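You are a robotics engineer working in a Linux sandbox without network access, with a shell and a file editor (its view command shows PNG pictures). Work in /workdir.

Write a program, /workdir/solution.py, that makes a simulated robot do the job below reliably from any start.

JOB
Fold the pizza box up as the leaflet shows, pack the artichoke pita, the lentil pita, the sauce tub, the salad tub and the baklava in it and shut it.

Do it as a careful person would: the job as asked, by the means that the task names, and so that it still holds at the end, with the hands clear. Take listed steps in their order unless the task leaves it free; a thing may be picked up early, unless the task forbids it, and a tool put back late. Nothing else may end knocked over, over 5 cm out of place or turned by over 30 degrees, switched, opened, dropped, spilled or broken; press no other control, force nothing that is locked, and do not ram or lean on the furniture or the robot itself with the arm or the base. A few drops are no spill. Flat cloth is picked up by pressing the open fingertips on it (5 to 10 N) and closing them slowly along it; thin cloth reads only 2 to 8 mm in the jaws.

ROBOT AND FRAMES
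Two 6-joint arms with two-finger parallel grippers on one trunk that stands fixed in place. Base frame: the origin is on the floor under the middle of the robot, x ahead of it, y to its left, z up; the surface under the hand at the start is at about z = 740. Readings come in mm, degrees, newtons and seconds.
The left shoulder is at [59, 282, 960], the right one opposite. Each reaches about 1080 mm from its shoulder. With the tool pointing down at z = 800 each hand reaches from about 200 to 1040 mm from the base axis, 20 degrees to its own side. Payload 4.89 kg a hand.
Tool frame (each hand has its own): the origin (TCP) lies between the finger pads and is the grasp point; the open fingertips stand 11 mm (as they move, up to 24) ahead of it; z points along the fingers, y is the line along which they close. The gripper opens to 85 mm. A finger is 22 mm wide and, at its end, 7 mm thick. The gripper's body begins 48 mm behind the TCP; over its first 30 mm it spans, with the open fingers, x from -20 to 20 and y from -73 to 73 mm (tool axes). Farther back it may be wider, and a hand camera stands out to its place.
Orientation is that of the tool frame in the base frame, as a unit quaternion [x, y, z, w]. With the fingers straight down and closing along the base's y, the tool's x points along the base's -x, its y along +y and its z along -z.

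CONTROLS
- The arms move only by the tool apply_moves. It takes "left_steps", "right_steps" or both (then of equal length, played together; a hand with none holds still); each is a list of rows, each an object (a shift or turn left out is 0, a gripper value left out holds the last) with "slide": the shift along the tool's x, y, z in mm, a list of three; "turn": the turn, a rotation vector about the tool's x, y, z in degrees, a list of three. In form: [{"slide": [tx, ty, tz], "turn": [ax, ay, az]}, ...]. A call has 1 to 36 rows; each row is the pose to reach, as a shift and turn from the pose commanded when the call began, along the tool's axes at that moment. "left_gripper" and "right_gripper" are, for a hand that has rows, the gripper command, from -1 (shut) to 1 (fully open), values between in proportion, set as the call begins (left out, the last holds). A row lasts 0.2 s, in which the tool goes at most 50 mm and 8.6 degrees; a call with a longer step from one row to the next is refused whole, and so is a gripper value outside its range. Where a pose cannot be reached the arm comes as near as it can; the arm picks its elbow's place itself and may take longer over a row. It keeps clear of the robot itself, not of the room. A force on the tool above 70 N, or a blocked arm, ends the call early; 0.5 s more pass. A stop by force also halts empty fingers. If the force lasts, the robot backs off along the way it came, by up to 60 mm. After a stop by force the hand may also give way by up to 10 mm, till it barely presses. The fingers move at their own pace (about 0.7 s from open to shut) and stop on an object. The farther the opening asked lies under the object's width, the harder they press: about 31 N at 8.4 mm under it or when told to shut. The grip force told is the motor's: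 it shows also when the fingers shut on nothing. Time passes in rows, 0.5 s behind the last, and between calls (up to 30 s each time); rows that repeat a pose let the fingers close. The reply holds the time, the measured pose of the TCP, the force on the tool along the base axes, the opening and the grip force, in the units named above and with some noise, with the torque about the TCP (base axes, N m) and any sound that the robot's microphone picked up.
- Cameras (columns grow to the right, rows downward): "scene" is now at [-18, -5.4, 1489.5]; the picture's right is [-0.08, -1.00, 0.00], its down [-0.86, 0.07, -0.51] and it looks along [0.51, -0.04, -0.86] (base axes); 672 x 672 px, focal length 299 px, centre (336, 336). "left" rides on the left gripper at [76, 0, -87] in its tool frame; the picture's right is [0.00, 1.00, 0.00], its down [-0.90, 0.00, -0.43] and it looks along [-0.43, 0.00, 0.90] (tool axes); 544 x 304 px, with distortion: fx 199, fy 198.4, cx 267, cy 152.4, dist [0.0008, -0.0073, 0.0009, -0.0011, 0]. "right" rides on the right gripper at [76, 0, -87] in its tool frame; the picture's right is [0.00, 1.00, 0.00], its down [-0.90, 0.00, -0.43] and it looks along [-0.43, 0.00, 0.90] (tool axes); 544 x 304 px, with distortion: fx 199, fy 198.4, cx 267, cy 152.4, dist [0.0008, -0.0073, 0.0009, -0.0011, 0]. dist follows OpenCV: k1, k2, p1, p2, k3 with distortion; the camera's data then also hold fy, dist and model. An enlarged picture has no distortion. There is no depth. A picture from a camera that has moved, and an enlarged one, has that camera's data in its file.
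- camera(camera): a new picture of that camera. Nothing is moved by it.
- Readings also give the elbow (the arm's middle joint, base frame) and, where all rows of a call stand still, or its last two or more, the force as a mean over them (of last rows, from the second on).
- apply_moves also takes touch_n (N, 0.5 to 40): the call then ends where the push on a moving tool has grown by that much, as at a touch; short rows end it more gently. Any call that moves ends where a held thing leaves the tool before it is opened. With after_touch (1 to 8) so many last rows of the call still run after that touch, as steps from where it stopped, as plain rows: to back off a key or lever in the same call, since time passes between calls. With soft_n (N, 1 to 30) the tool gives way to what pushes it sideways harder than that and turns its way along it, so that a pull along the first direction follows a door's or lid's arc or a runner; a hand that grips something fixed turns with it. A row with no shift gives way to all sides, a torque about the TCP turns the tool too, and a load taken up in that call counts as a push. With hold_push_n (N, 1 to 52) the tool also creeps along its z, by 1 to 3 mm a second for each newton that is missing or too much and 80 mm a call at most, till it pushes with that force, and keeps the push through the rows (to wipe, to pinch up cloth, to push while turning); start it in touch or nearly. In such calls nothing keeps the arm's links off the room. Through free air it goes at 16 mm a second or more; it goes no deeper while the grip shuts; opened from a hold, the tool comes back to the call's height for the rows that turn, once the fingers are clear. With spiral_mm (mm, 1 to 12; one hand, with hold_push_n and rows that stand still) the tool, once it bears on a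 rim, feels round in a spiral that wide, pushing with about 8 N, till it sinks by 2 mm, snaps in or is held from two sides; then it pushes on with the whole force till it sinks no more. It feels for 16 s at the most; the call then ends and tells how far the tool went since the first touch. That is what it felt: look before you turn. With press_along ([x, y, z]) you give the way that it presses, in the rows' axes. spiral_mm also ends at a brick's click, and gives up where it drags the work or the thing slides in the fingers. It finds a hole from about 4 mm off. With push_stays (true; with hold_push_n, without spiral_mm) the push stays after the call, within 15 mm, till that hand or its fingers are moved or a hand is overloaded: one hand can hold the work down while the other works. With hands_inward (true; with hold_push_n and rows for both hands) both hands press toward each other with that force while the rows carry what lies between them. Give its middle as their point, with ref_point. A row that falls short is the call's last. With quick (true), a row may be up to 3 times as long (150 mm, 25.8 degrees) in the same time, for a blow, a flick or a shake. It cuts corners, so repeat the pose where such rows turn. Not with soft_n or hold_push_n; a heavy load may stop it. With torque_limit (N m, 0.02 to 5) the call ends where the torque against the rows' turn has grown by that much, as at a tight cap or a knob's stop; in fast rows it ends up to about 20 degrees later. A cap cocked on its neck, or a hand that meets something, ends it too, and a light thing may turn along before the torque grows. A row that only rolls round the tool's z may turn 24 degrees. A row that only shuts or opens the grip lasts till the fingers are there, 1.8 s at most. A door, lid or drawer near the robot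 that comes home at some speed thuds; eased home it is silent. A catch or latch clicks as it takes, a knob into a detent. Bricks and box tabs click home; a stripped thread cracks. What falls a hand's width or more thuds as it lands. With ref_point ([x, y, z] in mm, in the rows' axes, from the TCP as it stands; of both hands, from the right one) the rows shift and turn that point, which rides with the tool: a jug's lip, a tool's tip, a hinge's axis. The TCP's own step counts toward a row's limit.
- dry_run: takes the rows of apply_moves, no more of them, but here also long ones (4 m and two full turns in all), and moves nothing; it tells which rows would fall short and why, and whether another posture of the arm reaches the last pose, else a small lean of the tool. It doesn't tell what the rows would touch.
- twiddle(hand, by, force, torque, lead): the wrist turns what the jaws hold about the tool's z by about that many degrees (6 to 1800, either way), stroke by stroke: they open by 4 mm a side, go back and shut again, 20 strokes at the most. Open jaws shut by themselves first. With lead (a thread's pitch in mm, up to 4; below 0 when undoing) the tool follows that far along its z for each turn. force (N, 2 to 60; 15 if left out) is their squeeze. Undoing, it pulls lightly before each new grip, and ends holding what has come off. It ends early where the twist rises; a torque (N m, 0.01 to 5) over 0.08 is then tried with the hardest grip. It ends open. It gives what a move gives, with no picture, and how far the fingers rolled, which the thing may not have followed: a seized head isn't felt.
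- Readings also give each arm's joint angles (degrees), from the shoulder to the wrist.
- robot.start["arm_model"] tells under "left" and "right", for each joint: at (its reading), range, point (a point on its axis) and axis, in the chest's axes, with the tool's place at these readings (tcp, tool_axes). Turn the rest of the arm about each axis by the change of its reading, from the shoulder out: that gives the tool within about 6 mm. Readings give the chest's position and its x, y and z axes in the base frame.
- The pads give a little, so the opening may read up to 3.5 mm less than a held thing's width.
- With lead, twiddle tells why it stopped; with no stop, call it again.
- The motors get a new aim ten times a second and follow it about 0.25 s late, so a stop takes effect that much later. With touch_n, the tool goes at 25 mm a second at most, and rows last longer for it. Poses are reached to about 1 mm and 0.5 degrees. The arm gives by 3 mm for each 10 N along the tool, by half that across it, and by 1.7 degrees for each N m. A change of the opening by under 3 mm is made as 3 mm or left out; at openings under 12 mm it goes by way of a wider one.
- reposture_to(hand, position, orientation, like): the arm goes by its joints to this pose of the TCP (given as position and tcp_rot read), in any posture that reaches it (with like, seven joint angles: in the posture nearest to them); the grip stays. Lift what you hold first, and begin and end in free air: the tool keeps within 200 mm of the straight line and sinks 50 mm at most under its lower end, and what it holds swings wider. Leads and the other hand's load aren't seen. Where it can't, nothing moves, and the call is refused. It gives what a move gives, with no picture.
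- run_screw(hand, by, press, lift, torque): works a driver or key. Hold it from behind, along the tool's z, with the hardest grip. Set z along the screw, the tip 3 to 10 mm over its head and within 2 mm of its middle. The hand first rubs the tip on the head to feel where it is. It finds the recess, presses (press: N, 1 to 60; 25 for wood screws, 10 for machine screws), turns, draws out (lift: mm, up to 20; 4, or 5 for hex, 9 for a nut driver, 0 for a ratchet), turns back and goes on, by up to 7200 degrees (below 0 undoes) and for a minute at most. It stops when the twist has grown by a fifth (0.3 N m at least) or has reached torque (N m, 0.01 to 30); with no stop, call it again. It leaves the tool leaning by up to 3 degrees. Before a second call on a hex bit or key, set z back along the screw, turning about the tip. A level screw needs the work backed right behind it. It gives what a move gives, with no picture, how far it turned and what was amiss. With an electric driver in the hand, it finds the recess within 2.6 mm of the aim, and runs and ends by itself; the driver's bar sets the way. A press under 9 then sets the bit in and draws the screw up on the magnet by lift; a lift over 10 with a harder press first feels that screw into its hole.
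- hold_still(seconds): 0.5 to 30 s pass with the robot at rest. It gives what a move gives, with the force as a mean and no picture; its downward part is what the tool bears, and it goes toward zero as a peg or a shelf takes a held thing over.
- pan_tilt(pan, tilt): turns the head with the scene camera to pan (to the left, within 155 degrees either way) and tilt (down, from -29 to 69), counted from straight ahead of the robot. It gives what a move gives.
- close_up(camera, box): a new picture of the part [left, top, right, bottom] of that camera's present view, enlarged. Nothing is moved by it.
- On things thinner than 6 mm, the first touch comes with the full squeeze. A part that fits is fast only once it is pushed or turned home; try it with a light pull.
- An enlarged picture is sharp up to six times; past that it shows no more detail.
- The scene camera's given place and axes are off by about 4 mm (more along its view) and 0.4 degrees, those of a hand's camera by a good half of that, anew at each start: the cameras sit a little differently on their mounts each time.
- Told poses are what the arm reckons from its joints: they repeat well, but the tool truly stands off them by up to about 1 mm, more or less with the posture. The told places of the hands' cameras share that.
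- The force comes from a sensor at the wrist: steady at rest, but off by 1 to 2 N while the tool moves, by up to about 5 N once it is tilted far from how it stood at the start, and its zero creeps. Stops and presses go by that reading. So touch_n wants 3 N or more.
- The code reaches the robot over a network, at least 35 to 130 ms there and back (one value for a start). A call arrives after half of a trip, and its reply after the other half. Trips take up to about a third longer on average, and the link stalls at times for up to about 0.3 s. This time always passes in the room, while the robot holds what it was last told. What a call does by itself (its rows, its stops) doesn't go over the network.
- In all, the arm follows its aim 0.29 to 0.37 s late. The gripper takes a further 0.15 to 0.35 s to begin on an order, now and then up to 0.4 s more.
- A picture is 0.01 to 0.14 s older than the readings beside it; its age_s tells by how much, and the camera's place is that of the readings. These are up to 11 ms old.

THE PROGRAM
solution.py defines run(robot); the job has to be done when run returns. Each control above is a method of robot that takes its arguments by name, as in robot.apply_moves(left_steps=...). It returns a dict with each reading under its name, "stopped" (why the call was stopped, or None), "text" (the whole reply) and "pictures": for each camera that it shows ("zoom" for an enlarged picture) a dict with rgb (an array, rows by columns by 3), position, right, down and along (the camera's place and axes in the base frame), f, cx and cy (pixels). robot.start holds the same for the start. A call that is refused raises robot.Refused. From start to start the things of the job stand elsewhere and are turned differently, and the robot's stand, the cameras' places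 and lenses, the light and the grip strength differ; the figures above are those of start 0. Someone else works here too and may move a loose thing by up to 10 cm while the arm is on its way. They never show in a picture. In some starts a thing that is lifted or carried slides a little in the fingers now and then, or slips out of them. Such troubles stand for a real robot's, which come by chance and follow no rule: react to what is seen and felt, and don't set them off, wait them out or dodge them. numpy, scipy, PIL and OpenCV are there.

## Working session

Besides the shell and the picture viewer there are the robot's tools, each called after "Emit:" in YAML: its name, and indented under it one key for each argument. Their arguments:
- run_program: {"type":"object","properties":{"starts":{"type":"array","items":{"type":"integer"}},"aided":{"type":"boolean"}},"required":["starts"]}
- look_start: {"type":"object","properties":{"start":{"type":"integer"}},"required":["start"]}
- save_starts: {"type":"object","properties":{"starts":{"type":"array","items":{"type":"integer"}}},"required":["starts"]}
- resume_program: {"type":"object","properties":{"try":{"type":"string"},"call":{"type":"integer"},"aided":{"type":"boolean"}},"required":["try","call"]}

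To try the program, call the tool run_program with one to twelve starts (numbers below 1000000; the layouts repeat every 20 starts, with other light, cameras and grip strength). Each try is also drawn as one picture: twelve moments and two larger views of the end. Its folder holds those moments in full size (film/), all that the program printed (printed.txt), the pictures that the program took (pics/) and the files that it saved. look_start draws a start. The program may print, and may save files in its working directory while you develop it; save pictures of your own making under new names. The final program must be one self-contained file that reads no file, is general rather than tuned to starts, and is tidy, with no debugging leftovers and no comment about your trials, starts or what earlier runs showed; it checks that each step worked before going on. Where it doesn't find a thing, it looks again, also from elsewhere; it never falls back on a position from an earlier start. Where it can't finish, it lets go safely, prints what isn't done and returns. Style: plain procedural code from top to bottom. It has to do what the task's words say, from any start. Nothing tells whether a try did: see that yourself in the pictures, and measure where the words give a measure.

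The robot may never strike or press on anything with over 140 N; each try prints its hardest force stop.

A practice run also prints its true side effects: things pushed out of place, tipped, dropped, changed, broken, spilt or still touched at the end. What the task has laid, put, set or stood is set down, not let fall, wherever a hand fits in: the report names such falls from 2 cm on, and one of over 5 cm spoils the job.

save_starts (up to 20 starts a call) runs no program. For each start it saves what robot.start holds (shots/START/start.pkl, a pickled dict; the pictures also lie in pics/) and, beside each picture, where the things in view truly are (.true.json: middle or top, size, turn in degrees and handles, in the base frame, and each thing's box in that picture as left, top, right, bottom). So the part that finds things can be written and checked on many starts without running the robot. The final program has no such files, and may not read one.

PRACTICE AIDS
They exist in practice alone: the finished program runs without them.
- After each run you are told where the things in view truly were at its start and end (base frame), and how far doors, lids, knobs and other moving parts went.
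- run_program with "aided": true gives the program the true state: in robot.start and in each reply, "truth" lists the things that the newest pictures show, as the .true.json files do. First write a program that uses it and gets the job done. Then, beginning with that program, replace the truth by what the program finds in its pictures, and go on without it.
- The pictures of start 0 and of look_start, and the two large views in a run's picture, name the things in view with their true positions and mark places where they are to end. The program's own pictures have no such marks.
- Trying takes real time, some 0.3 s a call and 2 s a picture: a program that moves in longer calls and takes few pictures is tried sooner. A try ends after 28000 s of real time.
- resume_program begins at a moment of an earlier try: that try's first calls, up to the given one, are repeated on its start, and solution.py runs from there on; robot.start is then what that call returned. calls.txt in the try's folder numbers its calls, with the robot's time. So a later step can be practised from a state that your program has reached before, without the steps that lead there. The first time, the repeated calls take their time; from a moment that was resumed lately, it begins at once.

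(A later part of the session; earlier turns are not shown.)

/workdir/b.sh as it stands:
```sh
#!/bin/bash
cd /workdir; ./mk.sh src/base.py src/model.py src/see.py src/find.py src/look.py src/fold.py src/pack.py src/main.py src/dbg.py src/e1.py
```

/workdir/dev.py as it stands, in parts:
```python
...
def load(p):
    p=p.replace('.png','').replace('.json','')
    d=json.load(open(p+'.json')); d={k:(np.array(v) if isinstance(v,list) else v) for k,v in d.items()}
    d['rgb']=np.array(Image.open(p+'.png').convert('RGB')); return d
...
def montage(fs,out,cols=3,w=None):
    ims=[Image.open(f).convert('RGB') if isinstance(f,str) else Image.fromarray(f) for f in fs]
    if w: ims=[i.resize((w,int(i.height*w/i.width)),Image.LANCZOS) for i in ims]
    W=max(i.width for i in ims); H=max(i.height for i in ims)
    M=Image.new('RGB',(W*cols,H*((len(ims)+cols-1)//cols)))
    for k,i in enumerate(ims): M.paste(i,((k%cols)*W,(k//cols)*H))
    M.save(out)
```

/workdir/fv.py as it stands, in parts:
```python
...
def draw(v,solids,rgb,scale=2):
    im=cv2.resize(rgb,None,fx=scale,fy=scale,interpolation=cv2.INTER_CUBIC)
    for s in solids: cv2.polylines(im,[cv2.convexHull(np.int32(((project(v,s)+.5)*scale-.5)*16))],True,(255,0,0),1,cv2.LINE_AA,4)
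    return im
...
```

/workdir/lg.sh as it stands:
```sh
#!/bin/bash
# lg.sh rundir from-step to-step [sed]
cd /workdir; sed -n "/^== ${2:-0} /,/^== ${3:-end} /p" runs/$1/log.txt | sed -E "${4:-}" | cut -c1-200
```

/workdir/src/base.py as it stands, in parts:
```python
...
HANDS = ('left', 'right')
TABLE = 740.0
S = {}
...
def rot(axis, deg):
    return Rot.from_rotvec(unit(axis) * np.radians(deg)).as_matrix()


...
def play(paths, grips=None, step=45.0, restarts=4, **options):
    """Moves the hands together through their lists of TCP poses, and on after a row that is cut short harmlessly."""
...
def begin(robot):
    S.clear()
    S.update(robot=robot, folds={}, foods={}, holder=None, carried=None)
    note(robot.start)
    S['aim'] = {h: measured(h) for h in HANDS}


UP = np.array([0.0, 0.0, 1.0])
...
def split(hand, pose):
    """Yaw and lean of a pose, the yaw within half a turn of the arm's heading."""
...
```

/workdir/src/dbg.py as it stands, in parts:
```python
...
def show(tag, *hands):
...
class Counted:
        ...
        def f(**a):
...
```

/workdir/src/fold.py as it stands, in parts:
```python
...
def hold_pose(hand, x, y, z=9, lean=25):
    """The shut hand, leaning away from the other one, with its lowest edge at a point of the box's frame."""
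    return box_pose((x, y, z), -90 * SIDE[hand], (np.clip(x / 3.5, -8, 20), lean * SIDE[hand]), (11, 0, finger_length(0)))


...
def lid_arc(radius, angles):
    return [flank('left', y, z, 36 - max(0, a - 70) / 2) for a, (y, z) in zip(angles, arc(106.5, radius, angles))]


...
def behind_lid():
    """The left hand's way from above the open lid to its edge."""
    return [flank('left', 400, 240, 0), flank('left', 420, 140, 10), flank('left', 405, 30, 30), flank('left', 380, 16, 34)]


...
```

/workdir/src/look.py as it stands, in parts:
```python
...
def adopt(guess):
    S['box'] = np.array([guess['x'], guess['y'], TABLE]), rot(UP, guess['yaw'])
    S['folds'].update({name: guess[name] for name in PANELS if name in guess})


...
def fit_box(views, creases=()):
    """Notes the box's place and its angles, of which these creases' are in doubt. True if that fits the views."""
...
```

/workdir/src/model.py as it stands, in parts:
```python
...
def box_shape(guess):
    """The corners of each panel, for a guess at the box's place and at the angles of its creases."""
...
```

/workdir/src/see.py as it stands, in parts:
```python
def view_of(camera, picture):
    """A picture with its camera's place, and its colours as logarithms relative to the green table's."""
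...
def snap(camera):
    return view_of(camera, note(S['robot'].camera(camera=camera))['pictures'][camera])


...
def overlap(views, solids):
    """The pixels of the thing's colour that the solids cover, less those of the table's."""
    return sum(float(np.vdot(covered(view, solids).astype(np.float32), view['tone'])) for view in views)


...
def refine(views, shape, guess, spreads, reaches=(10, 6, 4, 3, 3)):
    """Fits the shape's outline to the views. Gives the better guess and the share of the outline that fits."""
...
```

View /workdir/runs/047_start313/film.png

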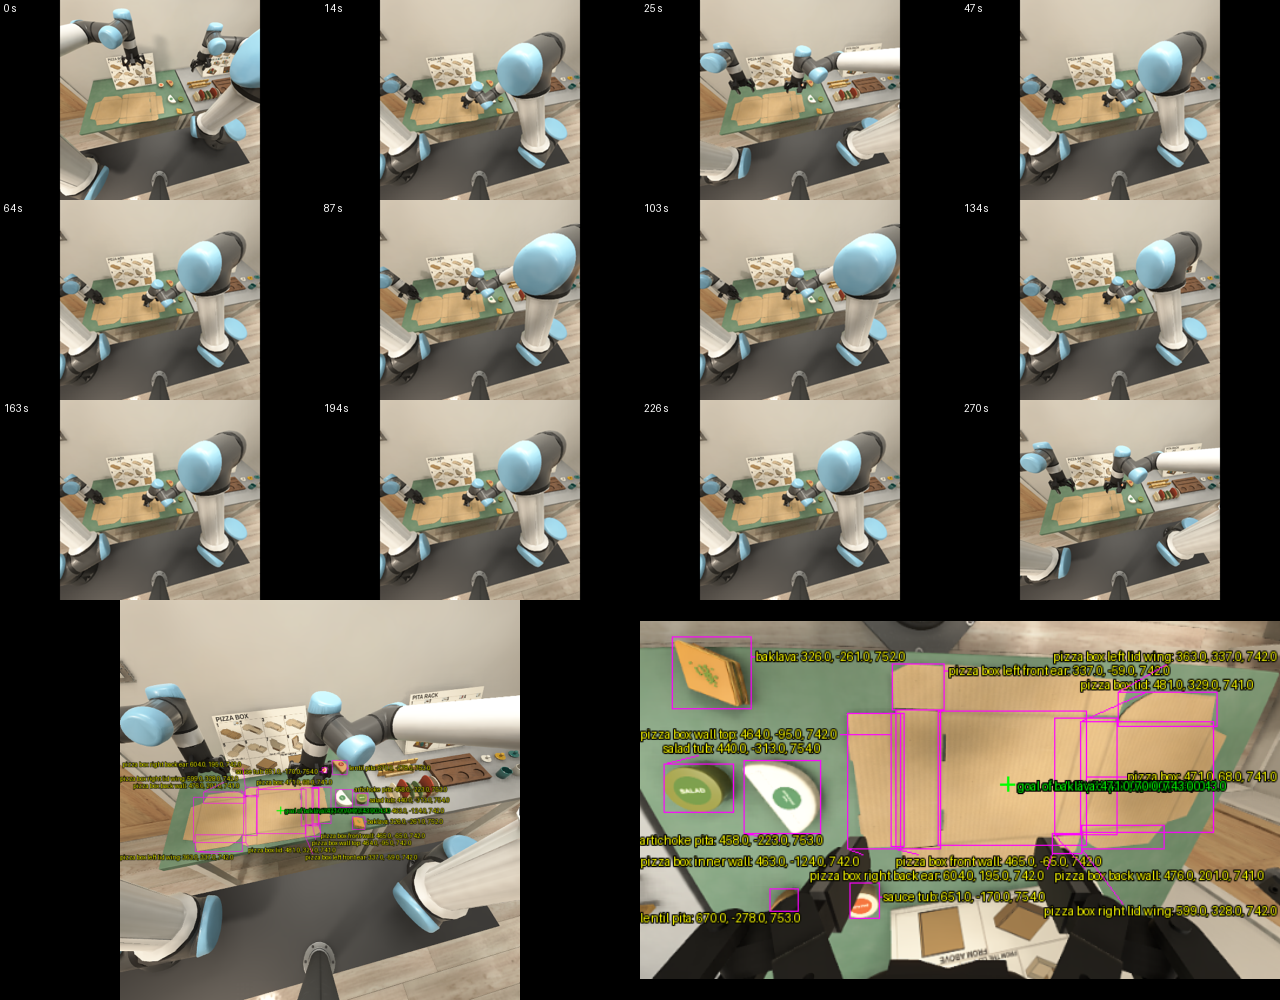

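```bash
cd /workdir && ./lg.sh 047_start311 7 9 's/ err .*//' | cut -c1-170; echo; ./lg.sh 047_start301 8 9 's/ err .*//' | cut -c1-170
```

```text
== 7 raising the front wall call 66 t143
edge 8.5 r[0.4 -225.8 24.6] F[2. -22.4 5.1] w0/16
pried [0.8 -0.2 -0.2] r[0.7 -195.6 71.1] F[-0.3 -8.2 8.4] w0/16 iw=55 wt=12
iron r[0.1 -171.5 41.6] F[-0.3 -7. 1.8] w0/16 l[0.7 -125.2 28. ] F[-9.5 3.4 50. ] w0/16 iw=53 wt=72
iron r[0.4 -151.5 35.8] F[-0.1 -4.1 5.1] w0/16 l[0.5 31.1 28.1] F[-7.6 0.3 47.7] w0/16 iw=45 wt=120
pinched r[0. -163.9 54.8] F[-0.5 1.4 0.9] w3/21 iw=26 wt=60
upright r[0.3 -116.1 103.4] F[3.3 0.1 -13.9] w3/21 fw=66 iw=14 wt=22
rest r[-0.1 -147. 130.7] F[0.4 -1. -0.3] w60/0 fw=30 iw=21 wt=45
== 8 rolling the inner wall into its slots call 83 t182
again r[0.3 -117. 73.8] F[-1.1 -4.8 7. ] w39/1 ffe=119 fw=55 iw=24 nfe=118 wt=90
roll r[0.1 -113.3 75.8] F[-2.5 -4.4 6.6] w47/1 ffe=114 fw=52 iw=26 nfe=114 wt=89
roll r[0.6 -107.9 69.7] F[-0.7 -4. 6.4] w46/2 ffe=113 fw=51 iw=28 nfe=112 wt=89
roll r[0.3 -104.3 65.9] F[0.2 -2.7 8.6] w41/4 ffe=114 fw=51 iw=29 nfe=113 wt=88
roll r[0.3 -101.5 60.7] F[1. -2. 6.7] w36/5 ffe=109 fw=47 iw=32 nfe=108 wt=87
 #90 stopped in row 3 (right hand): the held thing left the tool
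down r[0.6 -96.2 34. ] F[-0.5 -2.7 13.3] w54/5 ffe=108 fw=45 iw=32 nfe=107 wt=87
pull r[0.5 -100.9 33. ] F[1. -2.6 10.2] w53/4 l[0.2 29.9 28.2] F[-5.7 0.4 47.2] w0/16 ffe=103 fw=40 iw=33 nfe=102 wt=89
pull r[0.5 -104.4 33.2] F[-0.6 -2.5 11. ] w50/4 l[0.2 29.9 28.2] F[-5.1 0.4 47. ] w0/16 ffe=101 fw=38 iw=33 nfe=100 wt=90
pull r[0.7 -108.7 32.8] F[-0.5 -1.9 10.7] w46/3 l[0.2 29.9 28.2] F[-5.5 0.5 47.2] w0/16 fs=87 fw=34 iw=33 nfe=95 wt=91
pull r[0.6 -113.3 32.1] F[0.2 -3. 8.8] w43/4 l[0.2 30. 28.2] F[-5.4 0.3 47.2] w0/16 fs=88 fw=30 iw=34 ns=89 wt=92
open r[-0.1 -102.9 93.1] F[0.2 0.6 -0.5] w40/0 fw=28 iw=25 wt=55
TROUBLE the inner wall jams
fit#102 q0.96 box 482,229,-1.4
again r[-0.4 -117.3 72.2] F[-2.5 -4.1 5.1] w40/1 fw=81 iw=24 wt=65
roll r[-0.2 -114.2 74.2] F[-3.2 -3.3 4.8] w47/1 fw=81 iw=24 wt=64
roll r[-0.1 -108.4 68.4] F[-0.4 -2.6 6.9] w45/1 fw=86 iw=29 wt=63
roll r[-0.1 -104.5 64. ] F[0.3 -1.4 6.8] w41/4 fw=89 iw=40 wt=77
roll r[-0. -101.7 61. ] F[0.9 -0.8 8.2] w36/7 fs=90 fw=89 iw=43 wt=95
down r[0.1 -97.7 33. ] F[1.1 -3. 7.5] w56/4 fs=90 fw=90 iw=58 ns=90 wt=97
pull r[-0.4 -99.6 32.9] F[1.6 5.8 3.2] w60/2 l[0.6 30.7 28.2] F[-7.5 -0.7 48. ] w0/16 fs=90 fw=90 iw=58 ns=90 wt=97
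pull r[-0.3 -104.6 31.1] F[-1. 3.8 2.1] w62/8 l[0.6 30.7 28.2] F[-7.2 -0.6 47.9] w0/16 fs=90 fw=90 iw=62 ns=90 wt=97
 #116 stopped in row 4 (right hand): the held thing left the tool
pull r[0.2 -106.6 35.1] F[1.8 25.9 12.9] w9/25 l[1.5 27.3 28.2] F[-3.7 -11.2 47.8] w0/17 fs=90 fw=90 iw=109 wt=71
 #119 heard: click, click
open r[0.1 -107.8 89.9] F[0.5 -0.2 -0.3] w30/0 fs=90 fw=90 iw=98 wt=81
fit#124 q0.97 box 483,229,-1.6
== 9 moving the box up to the food call 124 t267

== 8 rolling the inner wall into its slots call 83 t184
again r[0.4 -117. 72.3] F[-1.5 -3. 2. ] w40/1 fw=82 iw=19 wt=68
roll r[0.5 -113.4 74.9] F[-0. -2.4 1.9] w47/1 fw=82 iw=19 wt=66
roll r[0.8 -107.2 70.9] F[0.2 -1.1 8.3] w44/4 ffe=100 fw=87 iw=25 nfe=99 wt=62
roll r[0.9 -103. 70.8] F[-2.1 -1. 18. ] w40/5 ffe=105 fw=91 iw=33 nfe=103 wt=64
again r[0.1 -119.1 71.4] F[-0.6 -1.5 0.6] w37/1 fw=77 iw=22 wt=66
roll r[0.4 -115.7 72.8] F[0.8 -0.8 -1.6] w44/1 fw=76 iw=22 wt=66
roll r[0.5 -109.7 68.9] F[1. 0.3 2.7] w42/1 fw=78 iw=24 wt=72
roll r[0.5 -106.5 65.8] F[1.1 -0.1 8.4] w36/2 fs=90 fw=78 iw=33 ns=90 wt=80
roll r[0.5 -101.7 66. ] F[-1.2 5.4 15.6] w32/7 fs=91 fw=80 iw=61 ns=90 wt=63
again r[0.1 -121.8 71.7] F[0.3 -1.5 0.3] w36/0 ffe=88 fw=74 iw=29 nfe=88 wt=66
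roll r[0.2 -117.8 73.3] F[0.6 -0.8 -0.1] w44/0 ffe=88 fw=74 iw=29 nfe=88 wt=66
roll r[0.3 -111.6 68.7] F[1.2 0.1 3.2] w42/1 fw=74 iw=30 nfe=88 wt=69
roll r[0.4 -106.5 65.5] F[0.8 7.4 7.3] w38/5 fs=90 fw=76 iw=40 ns=90 wt=75
roll r[0.5 -102.1 66. ] F[-2.2 8.7 14.6] w34/12 fs=90 fw=79 iw=76 ns=90 wt=50
 #103 stopped in row 3 (right hand): the held thing left the tool
down r[1.1 -100.2 33.9] F[-0.9 6.1 7.9] w29/4 fs=89 fw=89 iw=76 ns=89 wt=88
pull r[0.8 -102.6 32.1] F[0.3 -0.6 4.5] w9/29 l[1.1 30.4 28.4] F[-3.6 0.8 48.7] w0/20 fs=88 fw=90 iw=109 ns=88 wt=71
 #108 heard: click, click
open r[0.2 -104.4 95.4] F[-0.4 0. -0.1] w30/0 fs=89 fw=90 iw=98 ns=89 wt=81
fit#113 q0.99 box 432,244,0.9
== 9 moving the box up to the food call 113 t236
```

```bash
cd /workdir && for d in runs/04[347]_start*; do echo "## $d"; awk '/^== 7 /,/^== 9 /' $d/log.txt | grep -E '^(iron|rest|again|roll|down|pull|TROU)' | awk 'BEGIN{n=0} /^iron/{n++; if(n==1) next} {print}' | sed -E 's/ l\[[^]]*\] F\[[^]]*\] w0\/[0-9]+//; s/r\[[-0-9.]+ +/[/; s/F\[[-0-9.]+ +/F[/; s/ (fs|ns|nfe)=[0-9]+//g; s/\.[0-9]?//g; s/ +\]/]/g; s/err [-0-9]+,([-0-9]+),.*/e\1/' | awk '/^(iron|rest)/{sub(/\[.*w[0-9]+\/[0-9]+/,""); printf "%s | ",$0; next} /^again/{printf "\n  "} /^(down|pull)/{sub(/\[[^]]*\] F\[[^]]*\]/,"")} /^roll/{k++; if(k%4==1||k%4==2) next; sub(/\[[^]]*\]/,"")} /^again/{k=0;sub(/\[[^]]*\] F\[[^]]*\] w[0-9\/]*/,"")} {sub(/ e[-0-9]+$/,""); printf "%s | ",$0}' | sed -E 's/ +/ /g; s/ \| pull/ pull/g' | cut -c1-230; echo; done
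```

```text
## runs/043_start27
iron iw=35 wt=133 e0 | rest fw=30 iw=17 wt=50 e0 | 
 again ffe=97 fw=83 iw=20 wt=67 | roll F[-3 16] w40/3 ffe=103 fw=91 iw=33 wt=64 | 
 again fw=77 iw=22 wt=66 | roll F[-1 5] w37/2 fw=79 iw=32 wt=81 | roll F[4 14] w32/5 fw=81 iw=57 wt=67 | down w31/2 fw=89 iw=63 wt=97 pull w18/26 fw=89 iw=94 wt=76 pull w9/25 fw=90 iw=108 wt=72 | 

## runs/043_start29
iron iw=41 wt=124 e-1 | rest fw=31 iw=20 wt=46 e0 | 
 again fw=82 iw=25 wt=62 | roll F[-0 19] w38/5 ffe=102 fw=91 iw=40 wt=56 | 
 again fw=75 iw=26 wt=61 | roll F[0 7] w37/2 fw=79 iw=37 wt=78 | roll F[4 14] w32/6 fw=81 iw=62 wt=63 | down w31/3 ffe=90 fw=89 iw=64 wt=96 pull w12/25 ffe=90 fw=90 iw=108 wt=70 | 

## runs/043_start46
iron iw=36 wt=131 e0 | rest fw=31 iw=19 wt=48 e0 | 
 again fw=84 iw=22 wt=63 | roll F[0 4] w37/2 fw=82 iw=37 wt=76 | roll F[7 4] w32/4 fw=86 iw=60 wt=75 | down w31/2 fw=89 iw=63 wt=97 pull w9/28 fw=90 iw=109 wt=71 | 

## runs/043_start57
iron iw=35 wt=130 e0 | rest ffe=90 fw=31 iw=18 wt=48 e0 | 
 again fw=84 iw=21 wt=64 | roll F[-1 16] w37/4 ffe=101 fw=91 iw=38 wt=60 | 
 again ffe=90 fw=76 iw=22 wt=64 | roll F[6 4] w38/4 ffe=89 fw=81 iw=35 wt=81 | roll F[8 8] w31/5 ffe=89 fw=84 iw=70 wt=64 | down w30/3 ffe=90 fw=89 iw=64 wt=96 pull w9/42 ffe=90 fw=90 iw=110 wt=70 | 

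## runs/044_start100
iron iw=38 wt=130 e0 | rest fw=32 iw=20 wt=46 e0 | 
 again fw=87 iw=24 wt=57 | roll F[-0 3] w37/1 fw=81 iw=37 wt=77 | roll F[3 9] w32/4 fw=83 iw=54 wt=72 | down w31/2 fw=89 iw=62 wt=97 pull w9/28 fw=90 iw=109 wt=71 | 

## runs/044_start102
iron iw=35 wt=132 e0 | rest fw=32 iw=20 wt=46 e0 | 
 again fw=85 iw=22 wt=60 | roll F[1 4] w37/2 fw=82 iw=37 wt=81 | roll F[6 7] w29/4 ffe=89 fw=85 iw=70 wt=68 | down w29/4 ffe=90 fw=89 iw=64 wt=96 pull w9/40 ffe=90 fw=90 iw=110 wt=71 | 

## runs/044_start103
iron iw=40 wt=124 e0 | rest fw=30 iw=19 wt=47 e0 | 
 again ffe=97 fw=83 iw=21 wt=66 | roll F[-0 13] w39/4 ffe=104 fw=91 iw=32 wt=63 | roll F[-0 28] w34/11 ffe=104 fw=91 iw=39 wt=62 | 
 again fw=77 iw=25 wt=62 | roll F[-0 3] w36/1 fw=80 iw=36 wt=77 | roll F[1 13] w32/4 fw=81 iw=55 wt=68 | down w31/3 fw=89 iw=63 wt=97 pull w9/37 fw=90 iw=109 wt=71 | 

## runs/044_start104
iron iw=41 wt=127 e0 | rest fw=31 iw=21 wt=45 e0 | 
 again fw=86 iw=25 wt=58 | roll F[0 2] w37/1 fw=80 iw=38 wt=78 | roll F[4 3] w31/3 fw=84 iw=62 wt=69 | down w31/3 fw=89 iw=64 wt=96 pull w9/27 fw=90 iw=109 wt=72 | 

## runs/044_start112
iron iw=37 wt=129 e0 | rest fw=31 iw=20 wt=46 e-1 | 
 again fw=82 iw=21 wt=65 | roll F[-1 15] w40/4 ffe=102 fw=91 iw=38 wt=62 | 
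 again fw=77 iw=23 wt=62 | roll F[-2 6] w37/2 fw=80 iw=34 wt=81 | roll F[8 6] w32/5 fw=85 iw=74 wt=64 | down w31/4 fw=89 iw=64 wt=96 pull w9/27 fw=90 iw=109 wt=71 | 

## runs/044_start114
iron iw=38 wt=130 e0 | rest fw=32 iw=19 wt=45 e0 | 
 again fw=87 iw=23 wt=57 | roll F[-0 3] w35/2 fw=83 iw=38 wt=77 | roll F[1 8] w30/2 fw=85 iw=50 wt=79 | down w30/2 fw=89 iw=61 wt=97 pull w9/42 fw=90 iw=110 wt=70 | 

## runs/047_start301
iron iw=35 wt=131 e0 | rest fw=30 iw=17 wt=50 e0 | 
 again fw=82 iw=19 wt=68 | roll F[-1 18] w40/5 ffe=105 fw=91 iw=33 wt=64 | 
 again fw=77 iw=22 wt=66 | roll F[-0 8] w36/2 fw=78 iw=33 wt=80 | roll F[5 15] w32/7 fw=80 iw=61 wt=63 | 
 again ffe=88 fw=74 iw=29 wt=66 | roll F[7 7] w38/5 fw=76 iw=40 wt=75 | roll F[8 14] w34/12 fw=79 iw=76 wt=50 | down w29/4 fw=89 iw=76 wt=88 pull w9/29 fw=90 iw=109 wt=71 | 

## runs/047_start308
iron iw=38 wt=128 e0 | rest fw=31 iw=18 wt=48 e0 | 
 again fw=83 iw=20 wt=67 | roll F[-1 18] w39/5 ffe=104 fw=91 iw=35 wt=62 | 
 again fw=78 iw=24 wt=64 | roll F[-0 6] w34/2 fw=80 iw=36 wt=79 | roll F[3 5] w31/2 fw=86 iw=68 wt=71 | down w32/4 fw=89 iw=64 wt=96 pull w9/27 fw=90 iw=109 wt=71 | 

## runs/047_start311
iron iw=45 wt=120 e-2 | rest fw=30 iw=21 wt=45 e-1 | 
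 again ffe=119 fw=55 iw=24 wt=90 | roll F[-2 8] w41/4 ffe=114 fw=51 iw=29 wt=88 | roll F[-2 6] w36/5 ffe=109 fw=47 iw=32 wt=87 | down w54/5 ffe=108 fw=45 iw=32 wt=87 pull w53/4 ffe=103 fw=40 iw=33 wt=89 pull w50/4 ffe=101 fw=38 iw
 again fw=81 iw=24 wt=65 | roll F[-1 6] w41/4 fw=89 iw=40 wt=77 | roll F[-0 8] w36/7 fw=89 iw=43 wt=95 | down w56/4 fw=90 iw=58 wt=97 pull w60/2 fw=90 iw=58 wt=97 pull w62/8 fw=90 iw=62 wt=97 pull w9/25 fw=90 iw=109 wt=71 | 

## runs/047_start313
```

```bash
cd /workdir && cat runs/046_start308/printed.txt runs/046_start301/printed.txt | cut -c1-250; grep -n -i -E 'stop|force' runs/046_start308/calls.txt | cut -c1-200 | head -20; sed -n 1,3p runs/046_start308/calls.txt | cut -c1-300; ls runs/046_start308 runs/046_start308/pics | head -20 | tr '\n' ' '
```

```text
Trouble in rolling the inner wall into its slots: the inner wall jams
Trouble in raising the back wall: stopped in row 3 (left hand): the force on the tool passed its limit at 70 N (the readings are from after the stop); the commanded pose is now the measured one
Trouble in raising the back wall: stopped in row 3 (left hand): the force on the tool passed its limit at 70 N (the readings are from after the stop); the commanded pose is now the measured one
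Trouble in raising the back wall: stopped in row 3 (left hand): the force on the tool passed its limit at 70 N (the readings are from after the stop); the commanded pose is now the measured one
The box is folded, packed and shut.
The check after folding the wings and the flap of the lid failed.
The check after folding the wings and the flap of the lid failed.
The box is folded, packed and shut.
1 0.1 s camera
2 3.7 s apply_moves
3 3.9 s camera
runs/046_start308: calls.txt film film.png pics printed.txt solution.py  runs/046_start308/pics: 000_left.json 000_left.png 000_right.json 000_right.png 000_scene.json 000_scene.png 001_scene.json 001_scene.png 003_left.json 003_left.png 004_right.json 
```

```bash
cd /workdir && awk '$1>=140 && $1<=215' runs/046_start308/calls.txt | awk '{printf "%s:%s%s ", $1,$2,($4=="camera"?"C":"")}'; echo; ls runs/046_start308/pics/*.png | sed 's/.*\///; s/.png//' | tr '\n' ' '; echo;  ls runs/046_start301/pics/*.png | sed 's/.*\///; s/.png//' | tr '\n' ' '; echo; sed -n '/^== 11 /,/^== 13 /p' runs/047_start308/log.txt | cut -c1-150; cat fv.py t_fit.py | head -70
```

```text
140:302.3 141:303.6 142:306.5 143:308.2 144:310.9 145:312.0 146:313.0 147:317.4 148:317.5C 149:317.6C 150:322.5 151:324.2 152:325.3 153:328.0 154:333.4 155:333.5C 156:333.6C 157:338.7 158:340.4 159:341.6 160:344.4 161:348.9 162:349.1C 163:349.2C 164:354.3 165:356.0 166:357.1 167:360.0 168:364.3 169:364.5C 170:364.6C 171:369.5 172:371.2 173:372.9 174:374.0 175:376.5 176:378.0 177:380.3 178:381.3 179:384.4 180:386.2 181:390.5 182:394.0 183:394.1C 184:398.1 185:399.9 186:400.8 187:403.9 188:405.6 189:407.4 190:408.3 191:411.8 192:411.9C 193:415.8 194:418.2 195:419.3 196:421.9 197:423.2 198:427.7 199:429.6 200:431.3 201:433.4 202:435.1 203:437.8 204:437.9C 205:441.2 206:443.5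 207:445.6 208:448.6 209:450.3 210:451.2 211:453.3 212:455.6 213:456.8 214:457.9 215:460.4 
000_left 000_right 000_scene 001_scene 003_left 004_right 007_left 008_right 017_left 018_right 037_left 038_right 054_left 055_right 069_left 070_right 083_left 084_right 128_left 129_right 149_left 150_right 157_left 158_right 170_left 171_right 182_left 183_right 190_left 191_right 198_left 199_right 206_left 207_right 221_left 231_left 244_left 269_left 270_right 274_right 277_right 284_right 288_right 291_right 298_right 301_right 304_right 312_right 315_right 317_right 320_right 328_right 331_right 334_right 341_right 343_left 344_right 360_left 361_right 
000_left 000_right 000_scene 001_scene 003_left 004_right 007_left 008_right 017_left 018_right 040_left 041_right 056_left 057_right 070_left 071_right 084_left 085_right 126_left 127_right 134_left 135_right 147_left 148_right 160_left 161_right 175_left 185_left 199_left 223_left 224_right 240_left 249_left 262_left 263_right 279_left 285_left 298_left 299_right 302_right 305_right 312_right 316_right 319_right 326_right 329_right 332_right 340_right 343_right 346_right 353_right 356_right 359_right 367_right 369_left 370_right 387_left 388_right 
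== 11 folding in the near back ear call 123 t261
squeezed r[-99.9 78.7 52.8] F[-1.3 1.2 0.9] w8/23 nbe=172 err 0,0,0
fit#134 q0.98 box 430,113,0.1 err 0.3,0.6,0.1 nbe=89(92)
== 12 raising the back wall call 134 t285
edge 9.0 l[-18.4 415.1 24.6] F[-1.4 29.4 4.1] w0/18 err 0,1,0
edge 5.2 l[-18.4 415.4 24.4] F[1.2 17.9 4.7] w0/18 err 1,1,0
pried [0. 0. 1.8] l[-18.6 393.7 63.8] F[-0.4 12.1 13. ] w0/18 lf=60 err 0,1,0
under l[-20. 417.7 27.6] F[-0.7 -0.3 1.1] w0/18 lf=30 err 0,0,0
up l[0.2 77.3 293.1] F[0. 0.2 2.2] w0/18 bw=85 lf=32 err 0,1,0
fit#147 q1.00 box 431,108,-0.2 err 0.7,-1.7,-0.2 bw=21(85) lf=27(32)
== 13 folding the wings and the flap of the lid call 147 t315
"""fv.py run fitno -> pics/m.png with the fit drawn; refit(run,n) for offline tests"""
import sys, json, glob, os, numpy as np, cv2, dev, time
src=''.join(open('/workdir/src/%s.py'%f).read() for f in ('base','model','see','find','look'))
exec(src)
np.set_printoptions(precision=1,suppress=True,linewidth=200)
TN={'right side':'far side','left side':'near side','right back ear':'far back ear','left back ear':'near back ear','right front ear':'far front ear','left front ear':'near front ear','right lid wing':'far wing','left lid wing':'near wing'}
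def log(*a): pass
def log_fit(views,guess,fit,creases): S['res']=guess,fit
def food_error(n): return ''
def pics_of(run):
    t=sorted(int(os.path.basename(f)[6:-5]) for f in glob.glob('/workdir/runs/%s/truth_*.json'%run))
    p=sorted(f for f in glob.glob('/workdir/runs/%s/pics/*.png'%run) if not os.path.basename(f).startswith('000'))
    return dict(zip(t,p[-len(t):] if len(p)>len(t) else p))
def load_fit(run,n):
    F=json.load(open('/workdir/runs/%s/fit_%d.json'%(run,n))); P=pics_of(run)
    S['mounts']={(c,k):v for c,k,v in F['mounts']}
    ks=[k for k in P if k<=n][-len(F['cams']):]
    pics=[dev.load(P[k]) for k in ks]
    views=[view_of(P[k].split('_')[-1][:-4],p) for k,p in zip(ks,pics)]
    t=F['truth']; true={TN.get(k[10:],k[10:]):v['now'] for k,v in t.items() if k.startswith('pizza box ') and 'now' in v}
    if 'pizza box' in t: true.update(x=t['pizza box']['centre'][0],y=t['pizza box']['centre'][1],yaw=t['pizza box']['yaw'])
    return F,pics,views,true
def draw(v,solids,rgb,scale=2):
    im=cv2.resize(rgb,None,fx=scale,fy=scale,interpolation=cv2.INTER_CUBIC)
    for s in solids: cv2.polylines(im,[cv2.convexHull(np.int32(((project(v,s)+.5)*scale-.5)*16))],True,(255,0,0),1,cv2.LINE_AA,4)
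    return im
if __name__=='__main__':
    ims=[]
    for a in sys.argv[1:]:
        run,n=a.split(':'); F,pics,views,true=load_fit(run,int(n))
        ims+=[draw(v,box_shape(F['guess']),p['rgb']) for v,p in zip(views,pics)]
    dev.montage(ims,'/workdir/pics/m.png',2,w=800)
import fv, sys, glob, os, time, numpy as np
from fv import S
for run in sorted(os.path.basename(d) for p in sys.argv[1:] for d in glob.glob('/workdir/runs/'+p)):
    for n in sorted(int(f.split('_')[-1][:-5]) for f in glob.glob('/workdir/runs/%s/fit_*.json'%run))[1:]:
        F,pics,views,true=fv.load_fit(run,n); S['folds']={}; fv.adopt(F['before'])
        t=time.time(); fv.fit_box(views,F['creases']); g,q=S['res']
        e=[g[k]-true.get(k,g[k]) for k in('x','y','yaw')]; a={k:(round(g[k]),round(true[k])) for k in F['creases'] if k in true and abs(g[k]-true[k])>2.5}
        if q<0.9 or np.abs(e).max()>1.5 or a: print(run,n,'q%.2f'%q,np.array(e),a,'%.1fs'%(time.time()-t))
```

```bash
cd /workdir && cat > t_re.py <<'EOF'
"""t_re.py run devrun:fitno picno... : fits pictures of an unaided run, beginning from a dev run's fit on the same start"""
import fv, sys, glob, json, numpy as np, dev
from fv import S
run=sys.argv[1]; d,n=sys.argv[2].split(':'); F=json.load(open('/workdir/runs/%s/fit_%s.json'%(d,n)))
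S['mounts']={(c,k):v for c,k,v in F['mounts']}; S['folds']={}; fv.adopt(F['guess']); ims=[]
cre=sys.argv[3].split(',')
for a in sys.argv[4:]:
    fs=[glob.glob('/workdir/runs/%s/pics/%03d_*.png'%(run,int(k)))[0] for k in a.split('+')]
    pics=[dev.load(f) for f in fs]; views=[fv.view_of(f.split('_')[-1][:-4],p) for f,p in zip(fs,pics)]
    fv.fit_box(views,cre); g,q=S['res']
    print(a,'q%.2f'%q,np.array([g['x'],g['y'],g['yaw']]),{k:round(g[k]) for k in g if k in cre or 'wing' in k or 'back' in k})
    ims+=[fv.draw(v,fv.box_shape(g),p['rgb']) for v,p in zip(views,pics)]
dev.montage(ims,'/workdir/pics/m.png',2,w=600)
EOF
python3 t_re.py 046_start308 047_start308:134 'back wall,lid flap' 182+183 190+191 198+199 206+207; grep -E '^(==|fit)' runs/047_start301/log.txt | sed -n '/== 12/,/== 14/p' | cut -c1-150
```

```text
182+183 q0.98 [429.3 115.1   0.2] {'far back ear': 93, 'near back ear': 89, 'back wall': 0, 'lid flap': 1}
190+191 q0.98 [429.4 115.3   0.2] {'far back ear': 93, 'near back ear': 89, 'back wall': 0, 'lid flap': 1}
198+199 q0.99 [429.8 115.9   0.2] {'far back ear': 92, 'near back ear': 89, 'back wall': 0, 'lid flap': 2}
206+207 q0.99 [430.3 116.4   0.1] {'far back ear': 92, 'near back ear': 89, 'back wall': 0, 'lid flap': 1}
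== 12 raising the back wall call 142 t306
fit#155 q0.98 box 434,125,-0.8 err 0.9,-1.8,0.2 bw=22(82)
== 13 folding the wings and the flap of the lid call 155 t337
fit#164 q0.99 box 434,126,-0.8 err -0.4,-1.0,0.2 fW=0(0)
fit#176 q1.00 box 459,128,-2.8 err -0.4,-0.8,-0.8 fW=95(94)
fit#199 q0.98 box 461,130,-2.9 err 0.5,-0.4,0.1 bw=27(26) lf=59(58) nW=94(94)
== 14 packing the artichoke pita call 199 t440
```

```bash
cd /workdir && python3 - <<'EOF'
import fv, glob, json, numpy as np, dev
from fv import S
run='046_start301'; F=json.load(open('/workdir/runs/047_start301/fit_155.json'))
S['mounts']={(c,k):v for c,k,v in F['mounts']}; S['folds']={}; fv.adopt(F['guess']); ims=[]
D=['back wall', 'near wing', 'lid flap']
up={'back wall':26,'lid':2}; dn={'back wall':0,'lid':0}
for a,cre,st in [('175',['back wall'],{}),('185',['far wing'],dn),('199',['far wing'],{'far wing':93}),('223+224',D,dict(up,**{'lid flap':57,'near wing':93})),('240',['far wing'],dn),('249',['far wing'],{}),('262+263',D,up),('279',['far wing'],dn),('285',['far wing'],{}),('298+299',D,up)]:
    S['folds'].update(st)
    fs=[glob.glob('/workdir/runs/%s/pics/%03d_*.png'%(run,int(k)))[0] for k in a.split('+')]
    pics=[dev.load(f) for f in fs]; views=[fv.view_of(f.split('_')[-1][:-4],p) for f,p in zip(fs,pics)]
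    fv.fit_box(views,cre); g,q=S['res']
    print(a,'q%.2f'%q,np.array([g['x'],g['y'],g['yaw']]),{k:round(g[k]) for k in g if 'wing' in k or 'back wall' in k or 'lid' in k})
    if a in('199','223+224','240','262+263','298+299'): ims+=[fv.draw(views[0],fv.box_shape(g),pics[0]['rgb'])]
dev.montage(ims[:4],'/workdir/pics/m.png',2,w=700)
EOF
```

```text
175 q1.00 [434.2 157.8  -0.5] {'back wall': 21, 'lid': 0, 'lid flap': 27}
185 q1.00 [434.3 158.7  -0.6] {'back wall': 1, 'lid': -1, 'lid flap': 24, 'far wing': 1}
199 q1.00 [459.8 160.5  -2.2] {'back wall': 1, 'lid': -1, 'lid flap': 23, 'far wing': 95}
223+224 q0.93 [462.2 148.2  -1.8] {'back wall': 10, 'lid': 8, 'lid flap': 65, 'far wing': 95, 'near wing': 96}
240 q1.00 [450.8 150.8  -1.1] {'back wall': 0, 'lid': -1, 'lid flap': 61, 'far wing': 87, 'near wing': 94}
249 q1.00 [464.7 150.2  -1.7] {'back wall': 0, 'lid': -1, 'lid flap': 59, 'far wing': 99, 'near wing': 94}
262+263 q0.95 [465.7 151.   -1.8] {'back wall': 9, 'lid': 4, 'lid flap': 61, 'far wing': 94, 'near wing': 95}
279 q1.00 [451.9 152.9  -1.1] {'back wall': 0, 'lid': -1, 'lid flap': 58, 'far wing': 91, 'near wing': 94}
285 q0.99 [464.6 152.8  -1.8] {'back wall': 0, 'lid': -1, 'lid flap': 56, 'far wing': 91, 'near wing': 93}
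298+299 q0.90 [465.3 155.2  -1.6] {'back wall': 14, 'lid': 2, 'lid flap': 69, 'far wing': 97, 'near wing': 108}
```

View /workdir/pics/m.png

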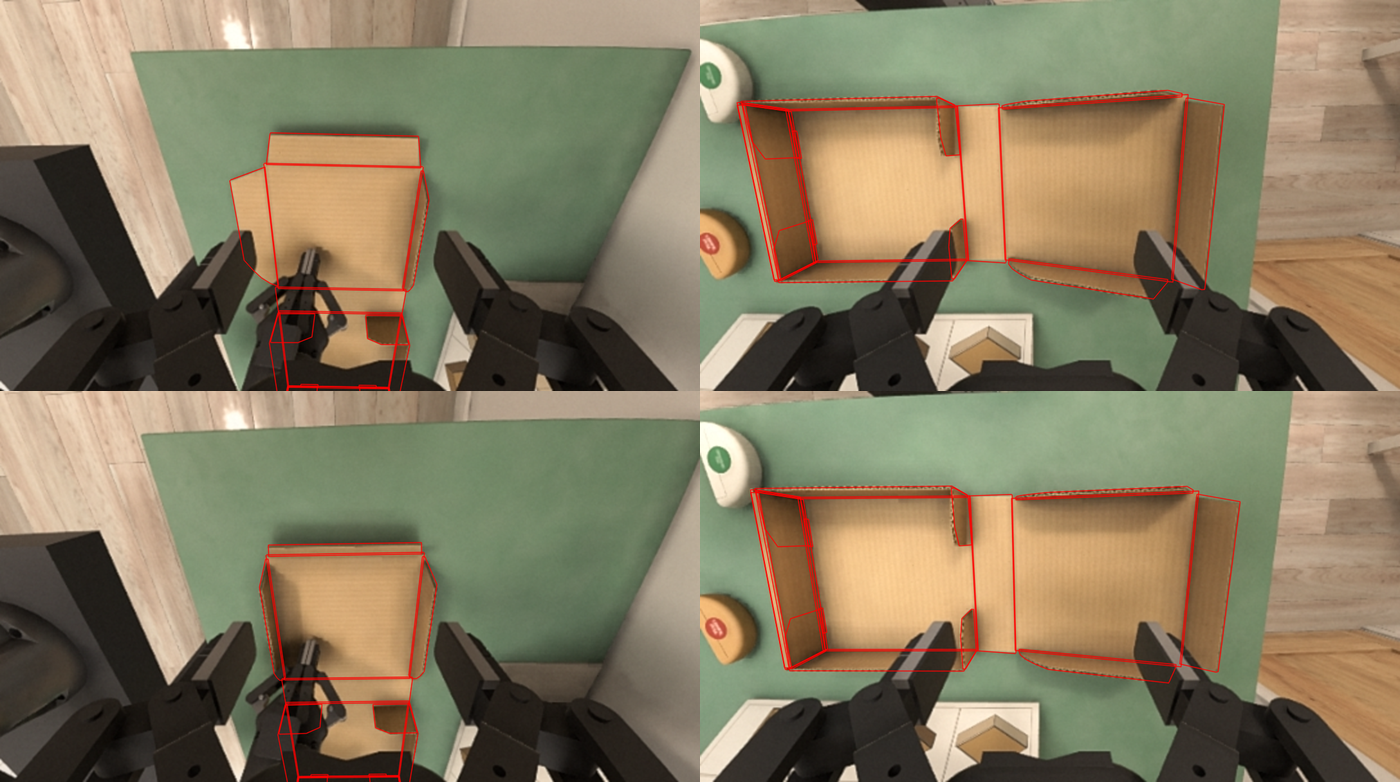

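```bash
cd /workdir && awk '$1>=180 && $1<=275' runs/046_start301/calls.txt | awk '{printf "%.1f%s ", $2-p,($4=="camera"?"C("$1","$2")":""); p=$2}'; echo; echo; awk '$1>=176 && $1<=200' runs/047_start301/calls.txt | awk '{printf "%.1f%s ", $2-p,($4=="camera"?"C("$1")":""); p=$2}'; echo; ./lg.sh 047_start301 13 14 | cut -c1-150; ls runs/046_start301/film
```

```text
401.3 1.9 1.0 4.5 0.1C(184,408.8) 0.1C(185,408.9) 5.0 1.7 5.3 3.5 1.8 0.9 3.2 1.8 1.9 1.7 1.8 1.7 1.0 4.0 0.1C(200,444.3) 3.6 4.6 1.7 1.8 1.8 1.7 2.8 0.1C(208,462.4) 4.0 1.8 1.0 3.1 1.8 1.9 7.8 5.1 1.0 1.0 5.4 0.1C(220,496.4) 0.1C(221,496.5) 5.0 1.7 4.6 3.3 1.8 1.0 3.1 1.8 1.9 1.7 1.8 1.8 0.9 3.9 0.1C(236,530.9) 1.9 1.7 1.8 2.0 0.1C(241,538.4) 3.8 1.8 0.9 3.3 1.8 2.1 7.6 5.1 1.0 1.0 5.4 0.1C(253,572.3) 0.1C(254,572.4) 3.4 2.4 0.0C(257,578.2) 1.5 2.1 0.1C(260,581.9) 1.9 1.8 1.2 2.9 2.3 2.2 0.1C(267,594.3) 1.0 3.2 0.1C(270,598.6) 1.7 2.0 0.1C(273,602.4) 2.0 1.7 

382.1C(176) 3.5 2.3 2.0 3.0 1.7 1.1 2.2 1.8 1.8 2.6 1.3 4.6 1.9 3.0 1.7 2.0 7.6 5.1 1.9 1.0 5.3 0.1C(198) 0.1C(199) 3.4 
== 13 folding the wings and the flap of the lid call 155 t337
fit#164 q0.99 box 434,126,-0.8 err -0.4,-1.0,0.2 fW=0(0)
edge 10.0 l[127. 234.6 28. ] F[16.3 -0.2 1.6] w32/7 lf=28 err 0,-1,0
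edge 11.7 l[126.4 234.9 27.7] F[20.3 -0.7 1.1] w33/10 lf=28 err 0,-1,0
pried [1.5 1.8 0.7] l[106.2 235. 64.9] F[15.7 1.1 11.4] w32/7 fW=57 lf=28 err 0,-1,0
flat l[51.3 233.9 34.3] F[2. -1. 7.8] w30/0 r[-48.4 226.2 28.4] F[-5.7 -10. 44.9] w0/19 fW=172 lf=28 err 0,-1,0
shoved r[-48.2 226.9 28.9] F[-3.4 -0. 16.3] w0/19 lf=28 err 11,-1,1
fit#176 q1.00 box 459,128,-2.8 err -0.4,-0.8,-0.8 fW=95(94)
flap l[-19.3 368.2 49.4] F[1. 5.3 0.1] w0/19 lf=117 err 0,0,-1
edge 10.0 r[-128.9 232.3 28.1] F[-16.2 0.4 6.4] w33/8 lf=58 err 0,0,-1
edge 11.0 r[-128.5 232.1 28.1] F[-18.8 0.8 5.4] w33/10 lf=58 err 0,0,-1
pried [0.7 0.4 0.4] r[-106.1 232.2 67.1] F[-13.6 -1. 12.6] w32/7 lf=58 nW=61 err 0,0,-1
flat r[-51.7 231.9 35.3] F[-2.7 0.1 6.2] w30/2 l[51. 246.1 27.4] F[5.9 -4.2 44.2] w0/19 lf=58 nW=172 err 0,0,-1
up l[0.3 72.4 248.3] F[1.7 2.2 0.6] w0/21 bw=90 l=17 lf=58 err 0,-1,-1
fit#199 q0.98 box 461,130,-2.9 err 0.5,-0.4,0.1 bw=27(26) lf=59(58) nW=94(94)
== 14 packing the artichoke pita call 199 t440
00_0s.png
01_20s.png
02_54s.png
03_80s.png
04_127s.png
05_164s.png
06_233s.png
07_294s.png
08_409s.png
09_511s.png
10_666s.png
11_721s.png
```

```bash
cd /workdir && python3 - <<'EOF'
import fv, glob, json, numpy as np, dev
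from fv import S
run='046_start301'; F=json.load(open('/workdir/runs/047_start301/fit_199.json'))
S['mounts']={(c,k):v for c,k,v in F['mounts']}; ims=[]
for a,y in [('223+224',148),('262+263',151),('298+299',155)]:
    fs=[glob.glob('/workdir/runs/%s/pics/%03d_*.png'%(run,int(k)))[0] for k in a.split('+')]
    pics=[dev.load(f) for f in fs]; views=[fv.view_of(f.split('_')[-1][:-4],p) for f,p in zip(fs,pics)]
    for bw in (8,14,20,26):
        g=dict(F['guess'],x=464,y=y,yaw=-1.8); g['back wall']=bw; g['lid']=1
        sp={k:2 for k in g if k in fv.PANELS}; sp.update({'back wall':10,'lid':10,'lid flap':10,'near wing':10,'far wing':10})
        g,q=fv.refine(views,fv.box_shape,g,dict(sp,x=10,y=10,yaw=3),(10,10,6,4,3,3))
        print(a,bw,'q%.2f'%q,'%.0f'%fv.overlap(views,fv.box_shape(g)),np.array([g['x'],g['y'],g['yaw']]),{k:round(g[k]) for k in g if 'wing' in k or 'back wall' in k or 'lid' in k})
    if a=='298+299': ims+=[fv.draw(v,fv.box_shape(g),p['rgb']) for v,p in zip(views,pics)]
dev.montage(ims,'/workdir/pics/m.png',2,w=700)
EOF
```

```text
223+224 8 q0.94 76560 [462.4 148.1  -1.8] {'back wall': 2, 'lid': 18, 'lid flap': 59, 'far wing': 92, 'near wing': 94}
223+224 14 q0.94 76566 [462.4 148.1  -1.8] {'back wall': 2, 'lid': 18, 'lid flap': 59, 'far wing': 92, 'near wing': 94}
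223+224 20 q0.94 76593 [462.3 148.1  -1.8] {'back wall': 2, 'lid': 18, 'lid flap': 60, 'far wing': 92, 'near wing': 94}
223+224 26 q0.94 76603 [462.3 148.1  -1.8] {'back wall': 2, 'lid': 18, 'lid flap': 60, 'far wing': 92, 'near wing': 94}
262+263 8 q0.95 74475 [465.8 151.   -1.8] {'back wall': 7, 'lid': 6, 'lid flap': 59, 'far wing': 93, 'near wing': 95}
262+263 14 q0.95 74487 [465.8 151.   -1.8] {'back wall': 7, 'lid': 6, 'lid flap': 59, 'far wing': 93, 'near wing': 95}
262+263 20 q0.95 74487 [465.8 151.   -1.8] {'back wall': 7, 'lid': 6, 'lid flap': 59, 'far wing': 93, 'near wing': 95}
262+263 26 q0.95 74492 [465.7 151.   -1.8] {'back wall': 7, 'lid': 6, 'lid flap': 59, 'far wing': 93, 'near wing': 95}
298+299 8 q0.96 73919 [465.7 155.2  -1.9] {'back wall': 7, 'lid': 6, 'lid flap': 59, 'far wing': 92, 'near wing': 94}
298+299 14 q0.96 73918 [465.7 155.2  -1.9] {'back wall': 7, 'lid': 6, 'lid flap': 59, 'far wing': 92, 'near wing': 94}
298+299 20 q0.96 73920 [465.7 155.2  -1.9] {'back wall': 7, 'lid': 6, 'lid flap': 59, 'far wing': 92, 'near wing': 95}
298+299 26 q0.95 73918 [465.6 155.3  -1.9] {'back wall': 8, 'lid': 6, 'lid flap': 59, 'far wing': 92, 'near wing': 94}
```

View /workdir/pics/m.png

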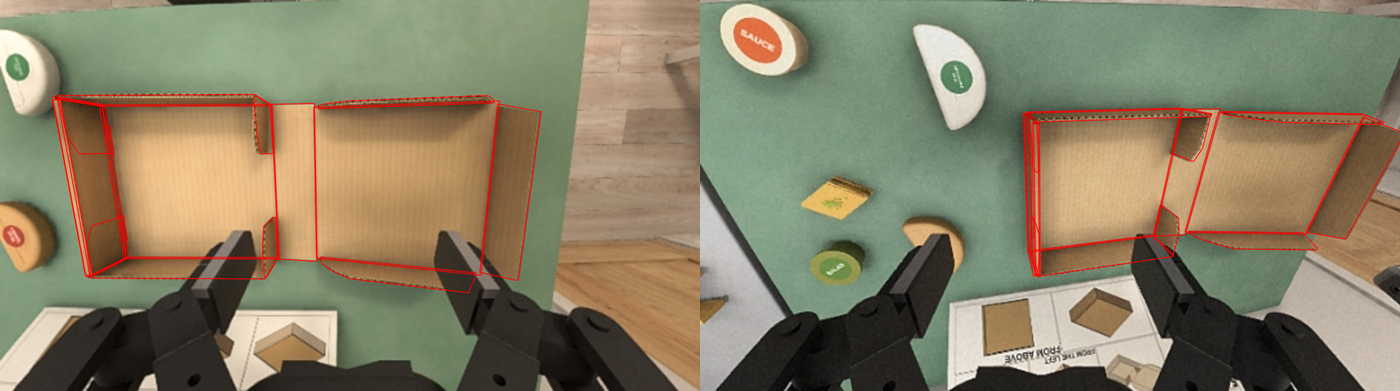

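```bash
cd /workdir && awk '$1>=160 && $1<=185' runs/046_start301/calls.txt | awk '{printf "%s:%.1f%s ", $1, $2-p,($4=="camera"?"C":""); p=$2}'; echo; cat > src/e1.py <<'EOF'


def run(robot):
    begin(Counted(robot))
    st, first = pickle.load(open('/workdir/runs/047_start301/state_199.pkl', 'rb'))
    S.update({k: v for k, v in st.items() if k not in ('aim', 'last')})
    S['box'] = np.array([459.8, 160.5, TABLE]), rot(UP, -2.2)
    S['folds'].update({'back wall': 0, 'lid': 0, 'lid flap': 20})
    S['doubts'] = ['back wall', 'lid', 'lid flap']
    hand = 'left'
    snap('scene')
    show('start', *HANDS)
    for p in [hold_pose(hand, 0, 300, 220, 0)] + behind_lid() + lid_arc(235, range(4, 104, 11)) + lid_arc(235, range(89, 10, -24)):
        play({hand: [p]})
        show('at', *HANDS)
EOF
./b.sh
```

```text
160:347.0 161:1.8 162:2.7 163:0.1C 164:3.6 165:2.4 166:2.0 167:2.9 168:1.8 169:1.9 170:2.1 171:2.5 172:2.5 173:1.4 174:4.6 175:1.7 176:3.0 177:1.7 178:2.0 179:7.5 180:6.1 181:1.9 182:1.0 183:4.5 184:0.1C 185:0.1C 
```

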